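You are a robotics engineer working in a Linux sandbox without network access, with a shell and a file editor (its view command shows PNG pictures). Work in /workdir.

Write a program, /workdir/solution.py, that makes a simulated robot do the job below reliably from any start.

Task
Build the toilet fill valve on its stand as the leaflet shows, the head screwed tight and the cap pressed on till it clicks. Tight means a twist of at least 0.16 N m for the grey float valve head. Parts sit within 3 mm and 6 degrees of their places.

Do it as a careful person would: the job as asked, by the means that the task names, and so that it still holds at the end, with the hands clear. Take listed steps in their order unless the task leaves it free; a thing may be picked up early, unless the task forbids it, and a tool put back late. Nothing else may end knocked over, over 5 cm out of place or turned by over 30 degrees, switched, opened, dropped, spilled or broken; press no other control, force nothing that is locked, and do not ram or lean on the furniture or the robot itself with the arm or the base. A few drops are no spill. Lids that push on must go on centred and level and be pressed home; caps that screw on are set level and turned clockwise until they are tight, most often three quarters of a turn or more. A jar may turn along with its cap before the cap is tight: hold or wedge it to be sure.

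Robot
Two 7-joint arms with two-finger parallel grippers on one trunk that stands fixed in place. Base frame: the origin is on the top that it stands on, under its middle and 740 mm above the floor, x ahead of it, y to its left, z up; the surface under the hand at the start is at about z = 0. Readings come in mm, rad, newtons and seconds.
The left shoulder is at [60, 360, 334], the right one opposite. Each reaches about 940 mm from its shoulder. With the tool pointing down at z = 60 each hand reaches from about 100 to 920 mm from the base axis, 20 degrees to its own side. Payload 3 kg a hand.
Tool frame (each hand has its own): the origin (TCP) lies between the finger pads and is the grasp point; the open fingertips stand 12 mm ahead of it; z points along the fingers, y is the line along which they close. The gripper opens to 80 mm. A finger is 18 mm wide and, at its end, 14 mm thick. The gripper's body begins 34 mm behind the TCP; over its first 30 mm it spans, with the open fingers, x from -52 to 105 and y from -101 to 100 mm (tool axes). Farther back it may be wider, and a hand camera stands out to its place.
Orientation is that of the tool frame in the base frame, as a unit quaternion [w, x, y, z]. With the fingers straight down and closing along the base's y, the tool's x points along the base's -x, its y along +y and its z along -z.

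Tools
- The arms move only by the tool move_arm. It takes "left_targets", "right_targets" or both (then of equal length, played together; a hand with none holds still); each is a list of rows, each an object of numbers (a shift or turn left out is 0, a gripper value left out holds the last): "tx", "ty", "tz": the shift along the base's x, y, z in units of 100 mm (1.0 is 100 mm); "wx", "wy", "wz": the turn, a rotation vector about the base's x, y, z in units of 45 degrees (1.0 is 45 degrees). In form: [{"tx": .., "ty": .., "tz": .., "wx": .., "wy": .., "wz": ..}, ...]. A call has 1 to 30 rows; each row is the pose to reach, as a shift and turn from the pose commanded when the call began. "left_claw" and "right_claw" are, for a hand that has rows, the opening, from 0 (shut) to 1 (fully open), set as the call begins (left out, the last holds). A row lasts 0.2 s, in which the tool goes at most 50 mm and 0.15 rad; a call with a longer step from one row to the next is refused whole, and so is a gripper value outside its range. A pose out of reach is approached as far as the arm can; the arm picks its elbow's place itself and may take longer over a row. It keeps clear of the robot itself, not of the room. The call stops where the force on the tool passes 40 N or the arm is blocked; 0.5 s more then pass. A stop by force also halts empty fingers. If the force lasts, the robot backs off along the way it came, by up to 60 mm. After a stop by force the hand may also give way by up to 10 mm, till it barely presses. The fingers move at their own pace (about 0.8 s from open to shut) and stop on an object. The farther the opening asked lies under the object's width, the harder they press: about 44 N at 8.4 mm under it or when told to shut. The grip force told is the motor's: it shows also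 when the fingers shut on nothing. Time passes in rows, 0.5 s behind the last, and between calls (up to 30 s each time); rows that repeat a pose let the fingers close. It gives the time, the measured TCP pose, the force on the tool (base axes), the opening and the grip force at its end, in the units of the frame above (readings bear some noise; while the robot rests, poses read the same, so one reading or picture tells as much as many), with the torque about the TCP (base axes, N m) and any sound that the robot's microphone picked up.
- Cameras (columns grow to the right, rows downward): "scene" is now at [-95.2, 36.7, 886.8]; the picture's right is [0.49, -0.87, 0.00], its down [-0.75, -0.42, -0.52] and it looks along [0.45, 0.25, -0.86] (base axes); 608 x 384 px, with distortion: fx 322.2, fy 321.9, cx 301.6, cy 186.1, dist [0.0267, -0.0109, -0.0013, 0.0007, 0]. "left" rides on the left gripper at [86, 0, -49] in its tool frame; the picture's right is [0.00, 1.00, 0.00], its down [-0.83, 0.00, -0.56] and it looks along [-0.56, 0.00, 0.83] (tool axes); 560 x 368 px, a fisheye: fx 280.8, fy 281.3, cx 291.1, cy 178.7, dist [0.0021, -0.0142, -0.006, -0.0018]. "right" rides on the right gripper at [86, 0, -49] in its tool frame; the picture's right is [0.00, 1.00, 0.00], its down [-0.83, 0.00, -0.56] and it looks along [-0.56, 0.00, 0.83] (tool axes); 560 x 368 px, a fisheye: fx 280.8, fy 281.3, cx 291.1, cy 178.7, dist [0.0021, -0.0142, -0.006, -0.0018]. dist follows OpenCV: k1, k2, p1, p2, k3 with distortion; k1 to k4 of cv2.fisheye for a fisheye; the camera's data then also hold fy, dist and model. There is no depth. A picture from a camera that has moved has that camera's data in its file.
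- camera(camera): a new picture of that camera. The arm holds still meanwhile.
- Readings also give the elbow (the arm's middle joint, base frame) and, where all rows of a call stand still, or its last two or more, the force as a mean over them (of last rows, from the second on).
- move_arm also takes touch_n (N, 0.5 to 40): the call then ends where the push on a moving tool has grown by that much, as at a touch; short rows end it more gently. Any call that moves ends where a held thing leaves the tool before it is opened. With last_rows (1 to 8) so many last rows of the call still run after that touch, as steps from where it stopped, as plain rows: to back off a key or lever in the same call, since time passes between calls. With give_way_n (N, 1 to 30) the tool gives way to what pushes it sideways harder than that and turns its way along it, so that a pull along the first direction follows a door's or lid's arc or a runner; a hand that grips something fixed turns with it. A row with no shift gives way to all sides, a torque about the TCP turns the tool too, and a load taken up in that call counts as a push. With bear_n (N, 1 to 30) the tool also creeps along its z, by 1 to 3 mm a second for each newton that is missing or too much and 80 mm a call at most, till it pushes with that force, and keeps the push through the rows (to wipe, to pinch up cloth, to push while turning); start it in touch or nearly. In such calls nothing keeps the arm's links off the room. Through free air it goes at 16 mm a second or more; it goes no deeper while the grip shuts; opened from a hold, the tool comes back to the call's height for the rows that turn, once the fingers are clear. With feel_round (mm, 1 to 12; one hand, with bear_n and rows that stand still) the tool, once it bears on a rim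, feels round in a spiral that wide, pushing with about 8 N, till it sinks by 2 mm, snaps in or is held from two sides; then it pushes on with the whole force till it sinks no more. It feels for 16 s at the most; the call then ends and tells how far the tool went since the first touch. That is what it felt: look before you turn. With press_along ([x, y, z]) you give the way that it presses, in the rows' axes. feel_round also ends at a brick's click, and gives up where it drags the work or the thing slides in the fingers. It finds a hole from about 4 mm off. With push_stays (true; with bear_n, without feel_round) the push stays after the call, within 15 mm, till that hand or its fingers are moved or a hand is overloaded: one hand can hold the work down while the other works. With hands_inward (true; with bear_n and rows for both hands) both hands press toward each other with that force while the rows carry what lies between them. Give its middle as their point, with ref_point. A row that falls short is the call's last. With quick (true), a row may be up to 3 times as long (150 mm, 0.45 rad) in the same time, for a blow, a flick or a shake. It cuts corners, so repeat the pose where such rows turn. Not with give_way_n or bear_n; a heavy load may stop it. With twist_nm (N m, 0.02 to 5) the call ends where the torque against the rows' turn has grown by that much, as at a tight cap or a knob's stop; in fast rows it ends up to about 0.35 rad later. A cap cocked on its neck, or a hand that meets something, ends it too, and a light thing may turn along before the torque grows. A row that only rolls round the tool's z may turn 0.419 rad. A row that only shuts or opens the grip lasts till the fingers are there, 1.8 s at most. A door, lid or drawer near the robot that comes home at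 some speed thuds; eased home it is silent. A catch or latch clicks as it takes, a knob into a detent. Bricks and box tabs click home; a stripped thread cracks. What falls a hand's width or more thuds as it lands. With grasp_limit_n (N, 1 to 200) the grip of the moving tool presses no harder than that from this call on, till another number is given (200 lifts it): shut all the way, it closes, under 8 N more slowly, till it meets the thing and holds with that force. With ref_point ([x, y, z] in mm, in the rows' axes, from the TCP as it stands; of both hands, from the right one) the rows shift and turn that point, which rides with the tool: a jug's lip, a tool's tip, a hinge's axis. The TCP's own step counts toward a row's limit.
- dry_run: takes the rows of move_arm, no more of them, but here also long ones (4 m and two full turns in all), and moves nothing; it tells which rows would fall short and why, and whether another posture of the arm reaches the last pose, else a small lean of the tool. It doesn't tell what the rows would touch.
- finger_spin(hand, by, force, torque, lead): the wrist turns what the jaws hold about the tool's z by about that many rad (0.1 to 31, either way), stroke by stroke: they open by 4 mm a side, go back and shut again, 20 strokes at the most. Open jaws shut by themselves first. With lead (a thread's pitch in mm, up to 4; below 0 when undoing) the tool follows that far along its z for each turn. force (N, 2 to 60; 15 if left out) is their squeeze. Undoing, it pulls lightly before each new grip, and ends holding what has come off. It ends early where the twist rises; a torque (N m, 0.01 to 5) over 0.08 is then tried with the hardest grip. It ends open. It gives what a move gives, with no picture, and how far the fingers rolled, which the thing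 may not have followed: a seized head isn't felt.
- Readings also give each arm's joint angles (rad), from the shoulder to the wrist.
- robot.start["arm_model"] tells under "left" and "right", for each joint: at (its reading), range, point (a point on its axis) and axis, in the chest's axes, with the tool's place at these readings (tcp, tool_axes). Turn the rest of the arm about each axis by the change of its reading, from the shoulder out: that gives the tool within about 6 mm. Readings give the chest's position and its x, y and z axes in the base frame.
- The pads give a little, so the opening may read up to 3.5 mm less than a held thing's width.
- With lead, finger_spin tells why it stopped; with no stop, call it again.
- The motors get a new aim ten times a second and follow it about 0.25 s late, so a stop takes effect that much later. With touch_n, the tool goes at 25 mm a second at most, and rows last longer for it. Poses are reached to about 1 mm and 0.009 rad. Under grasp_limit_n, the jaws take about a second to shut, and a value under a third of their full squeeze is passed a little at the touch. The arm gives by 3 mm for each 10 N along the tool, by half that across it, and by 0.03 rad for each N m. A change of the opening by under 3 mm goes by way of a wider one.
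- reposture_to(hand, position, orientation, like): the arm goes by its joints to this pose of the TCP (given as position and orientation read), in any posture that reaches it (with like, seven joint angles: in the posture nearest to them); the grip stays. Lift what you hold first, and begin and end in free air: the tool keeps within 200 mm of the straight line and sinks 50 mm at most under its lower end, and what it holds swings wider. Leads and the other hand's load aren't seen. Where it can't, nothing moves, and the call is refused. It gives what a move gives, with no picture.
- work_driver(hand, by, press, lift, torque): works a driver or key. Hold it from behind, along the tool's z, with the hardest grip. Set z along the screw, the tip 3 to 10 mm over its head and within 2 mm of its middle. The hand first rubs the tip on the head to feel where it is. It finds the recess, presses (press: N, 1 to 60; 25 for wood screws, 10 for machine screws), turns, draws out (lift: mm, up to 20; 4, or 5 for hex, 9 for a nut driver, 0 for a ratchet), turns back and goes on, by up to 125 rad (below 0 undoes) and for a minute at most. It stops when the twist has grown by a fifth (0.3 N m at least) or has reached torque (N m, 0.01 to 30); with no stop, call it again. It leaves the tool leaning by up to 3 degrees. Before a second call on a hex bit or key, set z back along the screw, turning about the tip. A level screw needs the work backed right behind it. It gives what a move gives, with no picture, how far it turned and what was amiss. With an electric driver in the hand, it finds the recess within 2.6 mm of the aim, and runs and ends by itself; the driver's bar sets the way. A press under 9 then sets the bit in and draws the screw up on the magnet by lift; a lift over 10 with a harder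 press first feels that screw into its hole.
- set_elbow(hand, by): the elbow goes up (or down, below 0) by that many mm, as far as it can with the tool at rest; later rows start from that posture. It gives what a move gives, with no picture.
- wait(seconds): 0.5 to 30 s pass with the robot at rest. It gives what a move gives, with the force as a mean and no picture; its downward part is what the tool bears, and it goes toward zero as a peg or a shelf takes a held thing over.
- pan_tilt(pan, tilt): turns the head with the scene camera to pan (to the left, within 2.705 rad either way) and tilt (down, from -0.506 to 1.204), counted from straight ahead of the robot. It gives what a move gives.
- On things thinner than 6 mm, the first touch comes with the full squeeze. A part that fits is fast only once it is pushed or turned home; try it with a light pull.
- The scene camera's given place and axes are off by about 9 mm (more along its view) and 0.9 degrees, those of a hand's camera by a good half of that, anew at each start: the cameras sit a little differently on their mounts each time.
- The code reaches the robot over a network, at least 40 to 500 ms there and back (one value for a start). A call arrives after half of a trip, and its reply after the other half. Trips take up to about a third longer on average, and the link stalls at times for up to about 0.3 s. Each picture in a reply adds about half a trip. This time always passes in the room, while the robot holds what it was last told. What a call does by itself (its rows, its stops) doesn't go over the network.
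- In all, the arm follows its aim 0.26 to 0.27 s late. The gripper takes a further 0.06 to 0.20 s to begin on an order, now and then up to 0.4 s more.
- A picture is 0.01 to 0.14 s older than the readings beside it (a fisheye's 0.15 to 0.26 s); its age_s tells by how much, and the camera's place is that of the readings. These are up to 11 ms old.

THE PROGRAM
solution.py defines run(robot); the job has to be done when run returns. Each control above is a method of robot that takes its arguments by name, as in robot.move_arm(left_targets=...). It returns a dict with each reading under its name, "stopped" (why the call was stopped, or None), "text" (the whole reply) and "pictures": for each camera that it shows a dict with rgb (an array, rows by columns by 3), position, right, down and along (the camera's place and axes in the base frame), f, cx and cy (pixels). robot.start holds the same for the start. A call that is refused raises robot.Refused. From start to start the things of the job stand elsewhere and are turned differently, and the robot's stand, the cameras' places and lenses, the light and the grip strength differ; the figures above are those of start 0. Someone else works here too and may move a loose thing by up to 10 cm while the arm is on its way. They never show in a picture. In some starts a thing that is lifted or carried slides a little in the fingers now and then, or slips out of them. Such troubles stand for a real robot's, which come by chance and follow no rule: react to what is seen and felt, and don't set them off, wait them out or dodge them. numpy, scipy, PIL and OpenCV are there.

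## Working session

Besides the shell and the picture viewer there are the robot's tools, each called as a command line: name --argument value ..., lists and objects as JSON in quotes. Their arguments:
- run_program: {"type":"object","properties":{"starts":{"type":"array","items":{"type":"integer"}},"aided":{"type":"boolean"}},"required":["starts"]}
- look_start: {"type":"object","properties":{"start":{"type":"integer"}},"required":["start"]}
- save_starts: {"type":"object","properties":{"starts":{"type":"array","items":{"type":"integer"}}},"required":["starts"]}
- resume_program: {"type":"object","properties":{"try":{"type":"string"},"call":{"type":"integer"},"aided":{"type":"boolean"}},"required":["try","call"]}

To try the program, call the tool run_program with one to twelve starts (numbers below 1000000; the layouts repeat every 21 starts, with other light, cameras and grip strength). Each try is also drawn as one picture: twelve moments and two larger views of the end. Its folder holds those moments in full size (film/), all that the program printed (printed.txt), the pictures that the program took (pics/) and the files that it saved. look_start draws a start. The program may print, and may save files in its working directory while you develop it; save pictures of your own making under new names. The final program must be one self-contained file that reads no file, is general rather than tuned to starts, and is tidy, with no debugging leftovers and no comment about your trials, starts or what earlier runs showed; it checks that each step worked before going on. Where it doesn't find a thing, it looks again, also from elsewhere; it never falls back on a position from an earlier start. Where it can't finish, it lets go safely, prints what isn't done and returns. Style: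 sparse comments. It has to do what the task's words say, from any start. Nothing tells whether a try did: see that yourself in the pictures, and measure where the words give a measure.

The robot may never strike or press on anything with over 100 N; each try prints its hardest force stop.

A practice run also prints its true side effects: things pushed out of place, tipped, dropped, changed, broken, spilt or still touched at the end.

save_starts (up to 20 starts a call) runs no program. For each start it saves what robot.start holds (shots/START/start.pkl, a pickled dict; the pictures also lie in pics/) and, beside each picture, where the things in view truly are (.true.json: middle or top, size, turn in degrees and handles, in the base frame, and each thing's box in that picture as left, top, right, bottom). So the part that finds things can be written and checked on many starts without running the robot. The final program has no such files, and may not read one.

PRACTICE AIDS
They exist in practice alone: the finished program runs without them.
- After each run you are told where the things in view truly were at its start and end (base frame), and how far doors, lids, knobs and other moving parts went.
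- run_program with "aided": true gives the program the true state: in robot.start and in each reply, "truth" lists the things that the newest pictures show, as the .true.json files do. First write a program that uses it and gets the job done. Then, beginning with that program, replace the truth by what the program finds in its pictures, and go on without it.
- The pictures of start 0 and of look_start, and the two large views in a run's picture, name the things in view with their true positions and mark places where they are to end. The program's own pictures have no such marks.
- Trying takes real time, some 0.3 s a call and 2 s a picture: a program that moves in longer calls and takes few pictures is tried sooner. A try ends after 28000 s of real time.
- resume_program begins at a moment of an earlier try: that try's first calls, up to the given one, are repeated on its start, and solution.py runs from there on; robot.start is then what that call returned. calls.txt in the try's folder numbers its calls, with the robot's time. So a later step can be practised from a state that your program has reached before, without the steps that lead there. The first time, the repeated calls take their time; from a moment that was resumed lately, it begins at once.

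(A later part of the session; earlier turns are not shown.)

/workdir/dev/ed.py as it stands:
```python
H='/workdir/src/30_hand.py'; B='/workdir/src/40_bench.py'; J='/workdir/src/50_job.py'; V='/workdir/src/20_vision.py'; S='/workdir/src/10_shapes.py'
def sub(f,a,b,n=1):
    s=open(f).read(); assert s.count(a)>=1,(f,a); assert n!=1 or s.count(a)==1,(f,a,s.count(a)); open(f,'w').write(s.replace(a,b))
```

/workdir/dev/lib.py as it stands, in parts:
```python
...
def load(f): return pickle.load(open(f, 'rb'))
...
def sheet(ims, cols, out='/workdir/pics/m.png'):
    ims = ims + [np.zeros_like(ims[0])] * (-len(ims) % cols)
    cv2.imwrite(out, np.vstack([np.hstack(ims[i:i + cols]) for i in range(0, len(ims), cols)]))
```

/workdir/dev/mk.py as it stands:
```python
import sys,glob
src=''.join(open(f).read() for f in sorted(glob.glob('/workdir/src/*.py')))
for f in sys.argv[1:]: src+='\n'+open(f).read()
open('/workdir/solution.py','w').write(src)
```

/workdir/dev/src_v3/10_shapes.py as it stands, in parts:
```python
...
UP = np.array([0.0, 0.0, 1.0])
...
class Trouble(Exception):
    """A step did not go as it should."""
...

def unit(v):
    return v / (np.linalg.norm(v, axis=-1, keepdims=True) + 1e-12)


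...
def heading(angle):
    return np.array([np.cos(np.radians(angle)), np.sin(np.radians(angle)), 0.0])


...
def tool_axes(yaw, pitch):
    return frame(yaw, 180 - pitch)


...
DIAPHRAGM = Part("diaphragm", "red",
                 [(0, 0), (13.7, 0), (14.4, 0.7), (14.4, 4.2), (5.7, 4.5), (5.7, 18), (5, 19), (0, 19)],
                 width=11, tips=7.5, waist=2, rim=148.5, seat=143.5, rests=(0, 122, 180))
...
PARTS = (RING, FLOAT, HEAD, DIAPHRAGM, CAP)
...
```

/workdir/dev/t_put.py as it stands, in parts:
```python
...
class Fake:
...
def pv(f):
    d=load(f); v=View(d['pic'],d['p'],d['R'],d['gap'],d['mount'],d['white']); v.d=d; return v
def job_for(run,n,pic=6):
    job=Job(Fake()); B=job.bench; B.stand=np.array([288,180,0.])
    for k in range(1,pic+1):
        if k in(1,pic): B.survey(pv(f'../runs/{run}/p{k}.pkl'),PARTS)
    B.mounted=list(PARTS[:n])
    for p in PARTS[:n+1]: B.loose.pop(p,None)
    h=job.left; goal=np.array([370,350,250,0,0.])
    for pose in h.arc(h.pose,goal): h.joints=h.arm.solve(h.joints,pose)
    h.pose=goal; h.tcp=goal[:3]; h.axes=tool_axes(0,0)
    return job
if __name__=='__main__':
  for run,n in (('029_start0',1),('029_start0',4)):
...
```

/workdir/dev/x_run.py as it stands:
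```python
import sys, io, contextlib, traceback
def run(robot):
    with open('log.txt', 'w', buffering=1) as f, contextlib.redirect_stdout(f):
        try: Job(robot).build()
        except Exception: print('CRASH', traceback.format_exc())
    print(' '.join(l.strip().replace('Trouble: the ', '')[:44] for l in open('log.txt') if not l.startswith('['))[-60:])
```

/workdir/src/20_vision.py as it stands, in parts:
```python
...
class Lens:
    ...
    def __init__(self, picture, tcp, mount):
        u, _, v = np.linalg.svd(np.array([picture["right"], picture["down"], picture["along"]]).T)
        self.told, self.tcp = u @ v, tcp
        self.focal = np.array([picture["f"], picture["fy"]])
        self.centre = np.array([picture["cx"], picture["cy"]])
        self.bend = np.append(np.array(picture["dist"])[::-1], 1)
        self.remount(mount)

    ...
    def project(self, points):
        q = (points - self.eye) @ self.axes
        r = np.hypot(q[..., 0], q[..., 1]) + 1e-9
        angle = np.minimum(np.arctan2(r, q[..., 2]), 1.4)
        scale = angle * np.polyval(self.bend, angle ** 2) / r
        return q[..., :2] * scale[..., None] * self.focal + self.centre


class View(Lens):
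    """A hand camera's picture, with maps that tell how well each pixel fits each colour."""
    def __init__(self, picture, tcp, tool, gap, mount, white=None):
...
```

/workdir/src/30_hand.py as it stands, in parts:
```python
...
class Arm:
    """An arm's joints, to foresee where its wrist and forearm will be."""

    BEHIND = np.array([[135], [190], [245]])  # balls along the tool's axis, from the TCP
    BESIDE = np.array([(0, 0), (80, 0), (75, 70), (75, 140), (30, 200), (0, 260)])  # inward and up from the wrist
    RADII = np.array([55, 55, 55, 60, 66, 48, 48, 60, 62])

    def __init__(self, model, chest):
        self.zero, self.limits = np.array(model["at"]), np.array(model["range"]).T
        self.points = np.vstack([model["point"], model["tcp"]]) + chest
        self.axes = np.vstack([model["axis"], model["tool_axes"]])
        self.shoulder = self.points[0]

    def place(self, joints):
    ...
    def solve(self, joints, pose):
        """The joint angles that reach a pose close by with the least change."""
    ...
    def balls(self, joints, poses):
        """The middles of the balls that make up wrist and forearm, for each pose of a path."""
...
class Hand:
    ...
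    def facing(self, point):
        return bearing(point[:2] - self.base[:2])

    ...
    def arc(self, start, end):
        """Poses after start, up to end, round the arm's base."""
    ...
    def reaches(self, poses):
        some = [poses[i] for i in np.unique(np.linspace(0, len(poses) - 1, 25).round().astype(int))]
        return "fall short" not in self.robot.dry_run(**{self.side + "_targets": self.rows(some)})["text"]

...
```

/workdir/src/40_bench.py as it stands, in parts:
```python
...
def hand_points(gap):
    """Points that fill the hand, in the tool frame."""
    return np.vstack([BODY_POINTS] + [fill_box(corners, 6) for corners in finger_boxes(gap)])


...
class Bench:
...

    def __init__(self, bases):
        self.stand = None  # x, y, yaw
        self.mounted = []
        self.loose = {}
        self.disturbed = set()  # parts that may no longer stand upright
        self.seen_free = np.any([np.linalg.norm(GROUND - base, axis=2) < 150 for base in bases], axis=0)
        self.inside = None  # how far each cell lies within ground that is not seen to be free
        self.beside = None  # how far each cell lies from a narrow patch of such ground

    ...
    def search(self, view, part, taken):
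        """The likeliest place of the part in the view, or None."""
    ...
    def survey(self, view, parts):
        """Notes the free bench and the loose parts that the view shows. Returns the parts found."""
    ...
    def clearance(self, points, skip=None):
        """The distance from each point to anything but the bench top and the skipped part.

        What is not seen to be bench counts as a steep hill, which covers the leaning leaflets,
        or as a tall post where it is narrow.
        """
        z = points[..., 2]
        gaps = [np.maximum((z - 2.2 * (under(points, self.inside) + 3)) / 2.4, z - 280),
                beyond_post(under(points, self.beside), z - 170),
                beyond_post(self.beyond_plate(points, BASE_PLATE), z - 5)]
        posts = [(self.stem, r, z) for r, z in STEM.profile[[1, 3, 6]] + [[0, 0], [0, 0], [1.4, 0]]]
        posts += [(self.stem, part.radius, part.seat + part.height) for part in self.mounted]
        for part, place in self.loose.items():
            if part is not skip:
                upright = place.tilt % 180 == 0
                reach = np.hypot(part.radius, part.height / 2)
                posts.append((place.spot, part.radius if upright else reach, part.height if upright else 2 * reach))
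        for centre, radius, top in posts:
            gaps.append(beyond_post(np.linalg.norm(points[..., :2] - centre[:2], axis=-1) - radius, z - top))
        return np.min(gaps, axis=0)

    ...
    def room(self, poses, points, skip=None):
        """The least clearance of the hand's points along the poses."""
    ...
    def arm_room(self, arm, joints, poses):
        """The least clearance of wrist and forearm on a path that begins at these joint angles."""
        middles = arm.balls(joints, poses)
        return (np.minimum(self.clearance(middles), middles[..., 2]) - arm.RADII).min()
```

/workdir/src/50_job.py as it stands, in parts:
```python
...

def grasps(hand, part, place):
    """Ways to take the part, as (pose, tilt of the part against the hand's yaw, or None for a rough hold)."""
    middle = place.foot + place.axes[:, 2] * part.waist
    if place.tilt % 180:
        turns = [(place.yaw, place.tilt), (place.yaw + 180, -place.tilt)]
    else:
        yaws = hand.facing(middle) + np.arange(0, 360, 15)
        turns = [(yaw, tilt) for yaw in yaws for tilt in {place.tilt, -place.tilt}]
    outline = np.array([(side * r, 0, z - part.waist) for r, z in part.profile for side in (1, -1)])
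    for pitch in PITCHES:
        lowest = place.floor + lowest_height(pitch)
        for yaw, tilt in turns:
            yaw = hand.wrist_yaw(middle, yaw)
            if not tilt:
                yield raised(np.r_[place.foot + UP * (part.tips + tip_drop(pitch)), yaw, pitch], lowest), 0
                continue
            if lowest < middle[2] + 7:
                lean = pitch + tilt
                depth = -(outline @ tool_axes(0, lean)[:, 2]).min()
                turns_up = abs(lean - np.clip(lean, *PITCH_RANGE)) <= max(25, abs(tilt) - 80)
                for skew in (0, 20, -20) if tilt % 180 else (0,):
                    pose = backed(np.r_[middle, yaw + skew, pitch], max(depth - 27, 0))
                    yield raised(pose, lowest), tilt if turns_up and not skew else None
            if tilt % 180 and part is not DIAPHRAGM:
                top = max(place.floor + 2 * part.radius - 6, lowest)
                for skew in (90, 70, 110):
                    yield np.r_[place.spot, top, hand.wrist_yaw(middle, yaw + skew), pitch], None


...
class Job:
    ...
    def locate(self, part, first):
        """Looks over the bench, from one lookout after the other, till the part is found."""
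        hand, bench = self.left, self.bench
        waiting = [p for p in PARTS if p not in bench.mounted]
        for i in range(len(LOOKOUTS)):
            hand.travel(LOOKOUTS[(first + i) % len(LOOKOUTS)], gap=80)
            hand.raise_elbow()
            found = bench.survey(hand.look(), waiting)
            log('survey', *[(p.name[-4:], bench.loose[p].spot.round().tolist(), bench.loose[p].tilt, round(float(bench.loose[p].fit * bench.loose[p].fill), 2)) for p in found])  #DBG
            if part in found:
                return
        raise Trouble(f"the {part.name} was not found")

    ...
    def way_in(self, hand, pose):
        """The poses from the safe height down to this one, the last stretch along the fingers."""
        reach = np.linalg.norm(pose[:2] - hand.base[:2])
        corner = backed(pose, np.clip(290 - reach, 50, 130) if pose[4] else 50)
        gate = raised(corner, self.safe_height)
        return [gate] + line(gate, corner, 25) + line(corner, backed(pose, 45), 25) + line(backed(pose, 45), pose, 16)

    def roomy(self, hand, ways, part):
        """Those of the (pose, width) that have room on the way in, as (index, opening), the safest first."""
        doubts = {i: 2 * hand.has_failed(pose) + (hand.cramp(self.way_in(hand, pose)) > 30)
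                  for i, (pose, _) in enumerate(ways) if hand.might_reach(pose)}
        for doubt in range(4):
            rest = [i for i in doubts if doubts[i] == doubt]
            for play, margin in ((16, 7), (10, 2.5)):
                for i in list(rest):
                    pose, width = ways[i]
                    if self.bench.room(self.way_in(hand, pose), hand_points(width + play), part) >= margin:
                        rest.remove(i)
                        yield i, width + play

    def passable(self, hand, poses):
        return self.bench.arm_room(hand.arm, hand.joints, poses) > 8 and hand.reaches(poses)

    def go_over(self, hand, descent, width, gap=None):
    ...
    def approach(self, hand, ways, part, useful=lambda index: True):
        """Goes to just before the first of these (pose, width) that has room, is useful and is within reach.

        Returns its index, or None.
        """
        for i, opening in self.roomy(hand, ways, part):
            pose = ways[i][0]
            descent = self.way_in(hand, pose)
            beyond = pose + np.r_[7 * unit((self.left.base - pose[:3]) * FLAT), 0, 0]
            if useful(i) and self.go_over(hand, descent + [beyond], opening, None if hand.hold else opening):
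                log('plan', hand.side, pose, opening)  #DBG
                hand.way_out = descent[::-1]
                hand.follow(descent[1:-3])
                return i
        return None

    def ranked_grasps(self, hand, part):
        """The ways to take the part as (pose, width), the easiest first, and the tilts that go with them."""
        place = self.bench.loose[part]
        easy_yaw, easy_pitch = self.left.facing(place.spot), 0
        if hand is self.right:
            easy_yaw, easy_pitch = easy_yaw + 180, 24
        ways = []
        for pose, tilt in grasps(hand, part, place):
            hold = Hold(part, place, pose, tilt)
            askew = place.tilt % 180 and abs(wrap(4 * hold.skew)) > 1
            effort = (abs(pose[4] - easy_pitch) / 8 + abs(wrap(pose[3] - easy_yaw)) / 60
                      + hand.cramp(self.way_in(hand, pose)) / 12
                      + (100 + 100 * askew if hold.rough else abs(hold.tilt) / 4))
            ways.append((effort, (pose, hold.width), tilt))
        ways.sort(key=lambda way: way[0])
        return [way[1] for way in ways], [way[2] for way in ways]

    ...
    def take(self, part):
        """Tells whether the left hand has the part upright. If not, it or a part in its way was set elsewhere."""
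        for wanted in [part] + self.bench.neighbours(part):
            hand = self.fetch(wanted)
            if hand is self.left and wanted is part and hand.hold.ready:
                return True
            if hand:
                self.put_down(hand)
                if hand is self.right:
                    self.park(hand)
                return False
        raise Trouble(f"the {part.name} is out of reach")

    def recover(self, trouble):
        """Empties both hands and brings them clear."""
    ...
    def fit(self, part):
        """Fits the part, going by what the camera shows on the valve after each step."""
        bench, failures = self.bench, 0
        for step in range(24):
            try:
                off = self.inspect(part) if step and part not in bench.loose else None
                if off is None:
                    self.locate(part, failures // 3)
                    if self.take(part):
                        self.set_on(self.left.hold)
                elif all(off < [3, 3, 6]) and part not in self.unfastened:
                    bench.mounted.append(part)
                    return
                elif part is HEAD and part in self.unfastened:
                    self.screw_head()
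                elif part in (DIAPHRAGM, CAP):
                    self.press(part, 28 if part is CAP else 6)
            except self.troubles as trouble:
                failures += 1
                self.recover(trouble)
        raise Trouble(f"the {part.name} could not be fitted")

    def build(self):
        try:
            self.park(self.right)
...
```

```bash
cd /workdir/dev && cat > t_keep.py <<'EOF'
from lib import *
import re
base=np.array([60,360,0.])
for l in open('../runs/032_start3/keep.txt'):
    side,ang,off,pitch,z,t=eval(l)
    m=re.search(r'\(row (\d+): ([^;]*); short by ([\d.]+)',t)
    if not m or int(m.group(1))<=5 or 'body' not in m.group(2) or ang not in(-42,-8): continue
    r=190-5*(int(m.group(1))-5)+float(m.group(3))
    yaw=ang+off+(180 if pitch>=0 and side=='right' else 0)
    P=hand_points(80); W=base+heading(ang)*r+UP*z+P@tool_axes(yaw,pitch).T
    d=np.linalg.norm((W-base)[:,:2],axis=1); k=d.argmin()
    print(side[0],ang,off,pitch,'r %.0f d %.0f z %.0f'%(r,d[k],W[k,2]),P[k].round(),end=' | ' )
    print()
EOF
python3 t_keep.py | tr -s ' ' | paste - - | cut -c1-130
```

```text
l -42 0 -32 r 157 d 96 z 128 [110. -5. -60.] | 	l -42 0 -47 r 130 d 99 z 140 [110. 5. -60.] | 
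l -42 0 -58 r 110 d 100 z 131 [ 95. -5. -47.] | 	l -42 -30 -32 r 155 d 96 z 128 [110. -15. -60.] | 
l -42 -30 -47 r 133 d 99 z 140 [110. -15. -60.] | 	l -42 -30 -58 r 122 d 91 z 26 [ 9. -54. 12.] | 
l -42 30 -32 r 153 d 94 z 128 [110. 15. -60.] | 	l -42 30 -47 r 132 d 98 z 140 [110. 15. -60.] | 
l -42 30 -58 r 125 d 94 z 26 [ 9. 54. 12.] | 	l -8 0 -32 r 158 d 97 z 128 [110. -5. -60.] | 
l -8 0 -47 r 131 d 100 z 140 [110. 5. -60.] | 	l -8 0 -58 r 111 d 101 z 131 [ 95. 5. -47.] | 
l -8 -30 -32 r 154 d 95 z 128 [110. -15. -60.] | 	l -8 -30 -47 r 134 d 100 z 140 [110. -15. -60.] | 
l -8 -30 -58 r 124 d 93 z 26 [ 9. -54. 12.] | 	l -8 30 -32 r 155 d 96 z 128 [110. 15. -60.] | 
l -8 30 -47 r 133 d 99 z 140 [110. 15. -60.] | 	l -8 30 -58 r 124 d 93 z 26 [ 9. 54. 12.] | 
r -42 -45 24 r 146 d 100 z 57 [-19. 102. -34.] | 	r -42 -45 33 r 139 d 95 z 14 [-9. 54. 12.] | 
r -42 -45 45 r 150 d 105 z 37 [-9. 54. 12.] | 	r -42 -20 24 r 138 d 105 z 81 [-53. 15. -45.] | 
r -42 -20 33 r 128 d 104 z 86 [-53. 15. -45.] | 	r -42 -20 45 r 128 d 105 z 37 [-9. 45. 12.] | 
r -42 0 24 r 135 d 105 z 81 [-53. -5. -45.] | 	r -42 0 33 r 125 d 105 z 86 [-53. -5. -45.] | 
r -42 20 24 r 138 d 105 z 81 [-53. -15. -45.] | 	r -42 20 33 r 129 d 105 z 86 [-53. -15. -45.] | 
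r -42 20 45 r 128 d 105 z 37 [ -9. -45. 12.] | 	r -42 0 -32 r 163 d 102 z 128 [110. 5. -60.] | 
r -42 0 -47 r 136 d 105 z 140 [110. 5. -60.] | 	r -42 0 -58 r 115 d 105 z 131 [ 95. -5. -47.] | 
r -42 30 -32 r 160 d 101 z 128 [110. 15. -60.] | 	r -42 30 -47 r 138 d 104 z 140 [110. 15. -60.] | 
r -42 30 -58 r 129 d 97 z 26 [ 9. 54. 12.] | 	r -8 -45 24 r 148 d 101 z 57 [-19. 102. -34.] | 
r -8 -45 33 r 139 d 95 z 14 [-9. 54. 12.] | 	r -8 -45 45 r 149 d 104 z 37 [-9. 54. 12.] | 
r -8 -20 24 r 137 d 104 z 81 [-53. 15. -45.] | 	r -8 -20 33 r 127 d 103 z 86 [-53. 15. -45.] | 
r -8 -20 45 r 128 d 105 z 37 [-9. 45. 12.] | 	r -8 0 33 r 122 d 102 z 86 [-53. -5. -45.] | 
r -8 0 45 r 113 d 106 z 37 [ -9. -40. 12.] | 	r -8 20 33 r 126 d 102 z 86 [-53. -15. -45.] | 
r -8 0 -32 r 160 d 99 z 128 [110. -5. -60.] | 	r -8 0 -47 r 134 d 103 z 140 [110. 5. -60.] | 
r -8 0 -58 r 114 d 104 z 131 [ 95. 5. -47.] | 	
```

```bash
cd /workdir/dev && cp -r ../src src_v4 && python3 - <<'EOF'
from ed import *
sub(H,"RADII = np.array([55, 55, 55, 60,","RADII = np.array([46, 52, 55, 60,")
sub(B,"""    def __init__(self, bases):
        self.stand = None  # x, y, yaw
""","""    def __init__(self, bases):
        self.bases = bases
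        self.stand = None  # x, y, yaw
""")
sub(B,"""        for part, place in self.loose.items():
            if part is not skip:
                upright""","""        posts += [(base, 90, 150) for base in self.bases]
        for part, place in self.loose.items():
            if part is not skip:
                upright""")
sub(J,"np.r_[7 * unit(","np.r_[4 * unit(")
EOF
cat > t_24.py <<'EOF'
from t_put import *
run='031_start24'
job=Job(Fake()); B=job.bench; B.stand=np.array([287.94,179.86,-0.09])
for k,nm in ((6,0),(8,0),(16,1),(22,2),(30,3)):
    B.mounted=list(PARTS[:nm])
    for p in PARTS[:nm]: B.loose.pop(p,None)
    B.survey(pv(f'../runs/{run}/p{k}.pkl'),PARTS[nm:])
def put(h,goal):
    goal=np.array(goal,float)
    for pose in h.arc(h.pose,goal): h.joints=h.arm.solve(h.joints,pose)
    h.pose=goal; h.tcp=goal[:3]; h.axes=tool_axes(*goal[3:])
put(job.left,[370,350,320,0,-25]); put(job.right,[288,180,300,59,0])
def options(h,part):
    ways,tilts=job.ranked_grasps(h,part); out=[]
    for i,op in job.roomy(h,ways,part):
        pose=ways[i][0]; de=job.way_in(h,pose); route=h.arc(h.pose,de[0])
        a=B.arm_room(h.arm,h.joints,route+de)
        W=pose[:3]+hand_points(op)@tool_axes(*pose[3:]).T
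        d=np.linalg.norm((W-job.left.base)[:,:2],axis=1).min()
        out.append('%d/%d:a%d,d%d'%(pose[3],pose[4],a,d))
    return out
if __name__=='__main__':
    for h in (job.left,job.right):
        t=time.time(); o=options(h,DIAPHRAGM); print(h.side,len(o),round(time.time()-t,1),*o[:50])
EOF
python3 t_24.py
```

```text
left 1 1.3 -236/33:a9,d109
right 6 3.5 111/24:a10,d99 171/24:a27,d99 126/33:a5,d110 126/24:a30,d100 96/24:a4,d95 171/33:a12,d107
```

```bash
cd /workdir/dev && cat > t_24b.py <<'EOF'
from t_24 import *
h=job.right
tr=[]
with open(f'../runs/{run}/trace.pkl','rb') as f:
    while True:
        try: tr.append(pickle.load(f))
        except EOFError: break
last=[t for t in tr if t['side']=='right' and t['t']<480][-1]
for J in (h.joints,last['q1']):
  print(J)
  for yaw,pitch in ((126,33),(119,33),(111,33),(134,33),(156,33),(163,33),(171,33)):
    pose=np.array([158.6,271.2,22.5,yaw,pitch]); de=job.way_in(h,pose); route=h.arc(h.pose,de[0])
    mid=h.arm.balls(J,route+de)
    cl=np.minimum(B.clearance(mid),mid[...,2])-h.arm.RADII
    k=np.unravel_index(cl.argmin(),cl.shape)
    P=hand_points(27); W=np.array([p[:3]+P@tool_axes(*p[3:]).T for p in de]); c=B.clearance(W,DIAPHRAGM); kk=np.unravel_index(c.argmin(),c.shape)
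    print(yaw,pitch,cl.min(0),mid[k],'hand %.1f'%c.min(),W[kk],P[kk[1]])
EOF
python3 t_24b.py
```

```text
[ 0.8  0.2  0.3  2.  -0.1  1.   0.2]
126 33 [ 11.1   6.1  30.7  68.3  45.4 113.2 162.3 172.6 141.3] [219.4 187.5 181.8] hand 7.9 [ 90.1 192.   47.6] [  6.3 102.  -34. ]
119 33 [ 19.5  14.7  37.9  70.2  31.6 100.1 151.7 169.3 140.6] [208.8 180.7 181.8] hand 0.4 [ 86.1 191.6  40.7] [ 19. 102. -34.]
111 33 [ 31.   26.4  48.7  59.3  12.2  84.6 133.5 164.5 144.2] [ 82.4 154.5 216.3] hand -3.9 [276.7 193.3 144.5] [  30.   -82.3 -135. ]
134 33 [  4.   -1.1  26.   55.1  59.5 125.7 172.3 176.5 142.5] [230.5 196.8 181.8] hand -12.1 [277.  170.2  59. ] [110. -15. -70.]
156 33 [  4.3  -0.8  26.1  23.3  75.5 133.  184.4 179.9 153.9] [253.1 229.1 181.8] hand -10.9 [294.  194.5  59. ] [110.  15. -70.]
163 33 [ 10.5   5.5  30.3  16.9  75.8 130.1 181.8 181.6 159.6] [257.6 240.9 181.8] hand 5.2 [257.8 235.6  10.2] [ 95.   5. -47.]
171 33 [ 20.2  15.3  38.4  13.   75.1 127.5 178.7 182.9 164.5] [231.8 176.  212.7] hand 2.8 [265.3 183.8 150.8] [  30.    69.7 -122.5]
[ 0.7  0.2  0.5  2.  -0.1  1.   0.2]
126 33 [ 11.1   6.1  30.7  60.9  44.1 115.1 164.5 158.8 130.4] [219.4 187.5 181.8] hand 7.9 [ 90.1 192.   47.6] [  6.3 102.  -34. ]
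119 33 [ 19.5  14.7  37.9  71.5  31.  102.  151.1 156.5 129.6] [208.8 180.7 181.8] hand 0.4 [ 86.1 191.6  40.7] [ 19. 102. -34.]
111 33 [ 31.   26.4  48.7  69.2  13.   83.6 133.5 153.1 134.8] [ 84.5 134.8 203.9] hand -3.9 [276.7 193.3 144.5] [  30.   -82.3 -135. ]
134 33 [  4.   -1.1  26.   48.   59.4 127.6 177.1 161.  134.3] [230.5 196.8 181.8] hand -12.1 [277.  170.2  59. ] [110. -15. -70.]
156 33 [  4.3  -0.8  26.1  16.1  76.7 126.7 177.9 166.3 148.2] [253.1 229.1 181.8] hand -10.9 [294.  194.5  59. ] [110.  15. -70.]
163 33 [ 10.5   5.5  30.3   9.9  73.1 123.6 175.1 167.  154. ] [257.6 240.9 181.8] hand 5.2 [257.8 235.6  10.2] [ 95.   5. -47.]
171 33 [ 20.2  15.3  38.4   6.4  71.1 120.7 171.7 169.5 157.2] [238.1 172.5 208.3] hand 2.8 [265.3 183.8 150.8] [  30.    69.7 -122.5]
```

```bash
cd /workdir/dev && python3 - <<'EOF'
from ed import *
sub(J,"""                    pose, width = ways[i]
                    if self.bench.room(self.way_in(hand, pose), hand_points(width + play), part) >= margin:
                        rest.remove(i)
                        yield i, width + play

    def passable(self, hand, poses):
        return self.bench.arm_room(hand.arm, hand.joints, poses) > 8 and hand.reaches(poses)
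""","""                    descent, opening = self.way_in(hand, ways[i][0]), ways[i][1] + play
                    if (bench.room(descent, hand_points(opening), part) >= margin and
                            bench.arm_room(hand.arm, hand.joints, hand.arc(hand.pose, descent[0]) + descent) > margin):
                        rest.remove(i)
                        yield i, opening

    def passable(self, hand, poses):
        return self.bench.arm_room(hand.arm, hand.joints, poses) > 2 and hand.reaches(poses)
""")
sub(J,'''the safest first."""
        doubts =''','''the safest first."""
        bench = self.bench
        doubts =''')
sub(J,"""        yaws = hand.facing(middle) + np.arange(0, 360, 15)
""","""        yaws = hand.facing(middle) + np.arange(0, 360, step)
""")
sub(J,"def grasps(hand, part, place):","def grasps(hand, part, place, step=15):")
sub(J,"""        ways = []
        for pose, tilt in grasps(hand, part, place):
""","""        hemmed_in = np.linalg.norm(place.spot - self.left.base[:2]) < 160
        ways = []
        for pose, tilt in grasps(hand, part, place, 5 if hemmed_in else 15):
""")
EOF
python3 t_24.py
```

```text
left 4 4.5 -91/-40:a18,d92 -196/33:a5,d108 -236/33:a9,d109 -231/33:a3,d111
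right 16 10.8 111/24:a10,d99 166/24:a28,d99 171/24:a27,d99 176/24:a26,d100 126/24:a30,d100 121/24:a24,d99 161/24:a28,d99 106/24:a6,d99 101/24:a3,d99 96/24:a4,d95 181/24:a27,d93 126/33:a5,d110 121/33:a11,d109 161/33:a3,d108 166/33:a8,d108 171/33:a12,d107
```

```bash
cd /workdir/dev && python3 - <<'EOF'
from ed import *
sub(S,'''def unit(v):''','''class Stuck(Trouble):
    """There is no way to get at the part."""


def unit(v):''')
sub(J,'raise Trouble(f"the {part.name} was not found")','raise Stuck(f"the {part.name} was not found")')
sub(J,'raise Trouble(f"the {part.name} is out of reach")','raise Stuck(f"the {part.name} is out of reach")')
sub(J,"""                failures += 1
                self.recover(trouble)
""","""                self.recover(trouble)
                failures += 3 if isinstance(trouble, Stuck) else 1
                if failures > 12:
                    break
""")
EOF
cd /workdir; grep -H "inspect lock ring" runs/0[23]*/log.txt | grep -v ", [0-3])\]" | cut -c1-170 | head; ls start0/pics
```

```text
runs/027_start16/log.txt:[265s p24] inspect lock ring [-0.13 -0.02 -0.26 -0.23  0.7 ] 0.71 0.81 [([288.0, 180.0, 47.0], 180)]
runs/030_start16/log.txt:[370s p31] inspect lock ring [-0.08 -0.15 -0.68  0.25  0.1 ] 0.72 0.81 [([288.0, 180.0, 47.0], 180)]
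runs/030_start2/log.txt:[218s p20] inspect lock ring [-0.04 -0.21  0.19 -0.57  0.31] 0.71 0.82 [([288.0, 180.0, 47.0], 180)]
000_left.json
000_left.png
000_right.json
000_right.png
000_scene.json
000_scene.png
```

```bash
cd /workdir/dev && grep -n "near\|in hand\|SPOIL\|Trouble" ../runs/027_start16/log.txt | head -24 | cut -c1-170; grep -n "near\|in hand\|SPOIL\|Trouble" ../runs/030_start2/log.txt | head -14 | cut -c1-170
```

```text
4:[40s p7] near [200.64 183.85] 0 0 0.81 1.0 [([201.0, 184.0, 7.0], 0)]
6:[47s p8] in hand [-1.69  0.65  1.86] 0.64 33.0 (array([ 0.6, -0.3, -0. ]), 0)
9:[68s p8] SPOILED lock ring 1
14:[95s p11] near [162.38  74.25] 155.6 90 0.7 0.93 [([162.0, 74.0, 17.0], 90)]
16:[104s p12] near [161.99  73.6 ] 155.65 90 0.71 0.95 [([162.0, 74.0, 17.0], 90)]
24:[154s p15] near [161.11  77.87] 289.42 90 0.68 0.97 [([161.0, 78.0, 17.0], 90)]
26:[163s p16] near [160.88  77.97] 290.13 90 0.66 0.93 [([161.0, 78.0, 17.0], 90)]
34:[220s p19] near [173.37  72.02] 0 0 0.73 0.99 [([173.0, 72.0, 7.0], 180)]
36:[226s p20] near [173.46  72.22] 0 0 0.65 1.0 [([173.0, 72.0, 7.0], 180)]
38:[233s p21] in hand [ 0.31 -0.15  0.73] 0.61 32.7 (array([-0.3, -0.2,  0. ]), 180)
39:[241s p22] in hand [-0.    0.03  0.02] 0.75 32.7 (array([-0.4, -0.5, -0.3]), 179)
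45:Trouble: the left arm stopped on its way (out of reach).
47:[292s p25] SPOILED float 2
52:[312s p28] near [376.56 258.98] 0 0 0.69 0.79 [([377.0, 259.0, 22.0], 0)]
54:[318s p29] near [376.69 259.03] 0 0 0.62 0.79 [([377.0, 259.0, 22.0], 0)]
56:[326s p30] in hand [ 0.12 -0.17  0.01] 0.62 53.1 (array([ 0.2, -0.5, -0.1]), 0)
57:[333s p31] in hand [-0.02 -0.09 -0.03] 0.55 53.1 (array([ 0.7, -0.2, -0.4]), 0)
63:[369s p35] near [371.4  355.57] 0 0 0.45 0.73 [([372.0, 356.0, 19.0], 0)]
64:Trouble: the fingers met something on their way to the valve head.
66:[385s p35] SPOILED valve head 1
71:[410s p38] near [371.72 356.47] 0 0 0.43 0.74 [([372.0, 356.0, 19.0], 0)]
73:[418s p39] near [371.23 356.47] 0 0 0.58 0.67 [([372.0, 356.0, 19.0], 0)]
75:[426s p40] in hand [-0.17  0.01  0.36] 0.45 42.7 (array([0.8, 0.1, 0.2]), 0)
76:[433s p41] in hand [-0.19  0.16  0.59] 0.43 42.7 (array([ 0.4, -0.8, -0.1]), 0)
5:[43s p7] near [197.54 171.5 ] 0 0 0.68 0.92 [([198.0, 171.0, 7.0], 0)]
7:[50s p8] in hand [-0.01 -1.08  1.36] 0.71 33.0 (array([-0.1,  0.3, -0. ]), 0)
11:Trouble: the lock ring slipped out of the fingers.
13:[78s p8] SPOILED lock ring 1
20:[100s p11] near [147.14  51.7 ] 43.38 90 0.73 0.99 [([148.0, 53.0, 17.0], 90)]
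23:[106s p12] near [146.29  51.66] 43.0 90 0.61 0.94 [([148.0, 53.0, 17.0], 90)]
34:[164s p15] near [117.65  23.52] 0 0 0.74 0.98 [([118.0, 23.0, 7.0], 180)]
37:[171s p16] near [117.95  23.39] 0 0 0.68 0.96 [([118.0, 23.0, 7.0], 180)]
39:[181s p17] in hand [ 0.08 -0.28  0.28] 0.79 33.4 (array([ 0.1, -0.4, -0. ]), 180)
41:[192s p18] in hand [ 0.11 -0.2   0.23] 0.85 33.4 (array([ 0.4, -0.1, -0.2]), 180)
46:[224s p21] SPOIL no way float
47:[224s p21] SPOILED float 2
51:[238s p23] near [388.19 332.31] 0 0 0.57 0.61 [([389.0, 333.0, 22.0], 0)]
53:[246s p24] in hand [ 1.23 -0.46  0.09] 0.75 53.5 (array([-0.2,  0.2, -0.1]), 0)
```

```bash
cd /workdir/dev && cat > t_ring.py <<'EOF'
from lib import *
ims=[]
for run,ps in (('027_start16',(7,8,11,12,15,16,20,21)),('030_start2',(7,8,11,12,16,17))):
    for k in ps:
        d=load(f'../runs/{run}/p{k}.pkl'); v=View(d['pic'],d['p'],d['R'],d['gap'],d['mount'],d['white'])
        t=d['truth']; t=t.get('things') if isinstance(t,dict) else t
        x=[x for x in t if 'ring' in x['name']][0]
        c=v.project(np.array(x['centre'],float)); half=26*v.focal[0]/np.linalg.norm(v.eye-x['centre']); s=120/half
        M=np.array([[-s,0,120+s*c[0]],[0,-s,120+s*c[1]]])
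        im=cv2.warpAffine(v.rgb[...,::-1],M,(240,240),flags=cv2.INTER_CUBIC).clip(0,255).astype(np.uint8)
        cv2.putText(im,f"{k} tilt {x['tilt']}",(2,12),0,0.45,(0,0,255),1); ims.append(im)
sheet(ims,5)
EOF
python3 t_ring.py
```

```text
(no output)
```

View /workdir/pics/m.png

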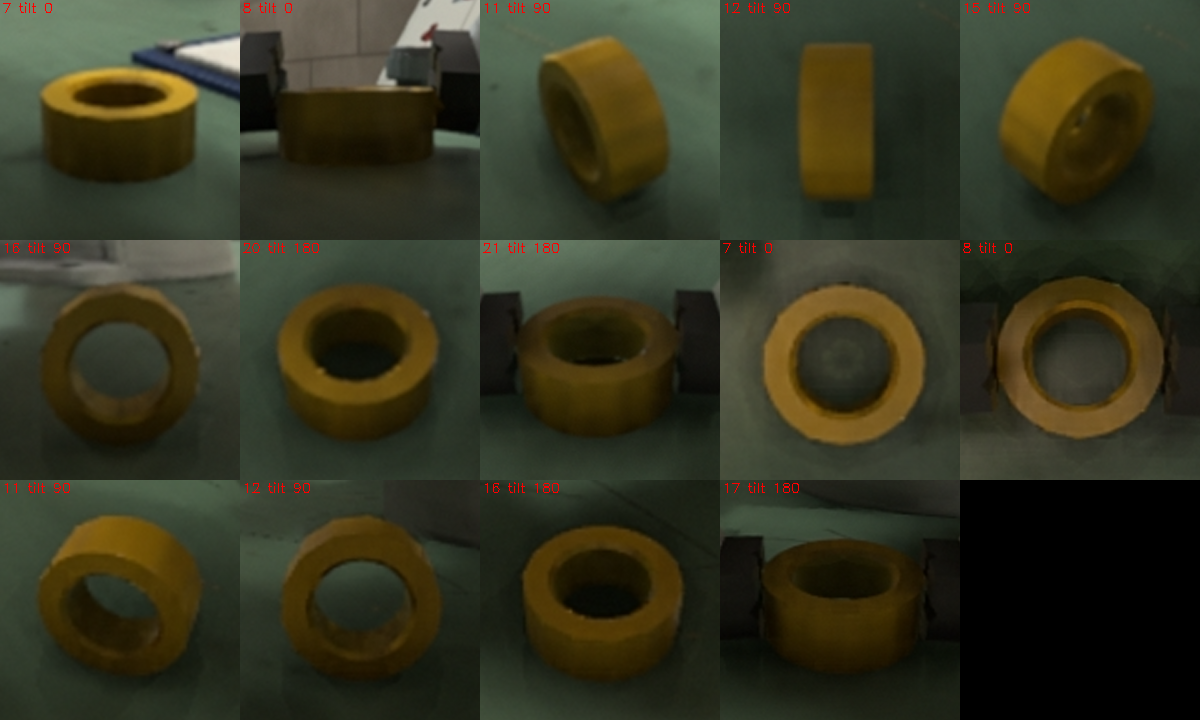

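```bash
cd /workdir && python3 dev/mk.py dev/dbg.py dev/x_run.py && python3 -c "import solution"
```

```text
(no output)
```

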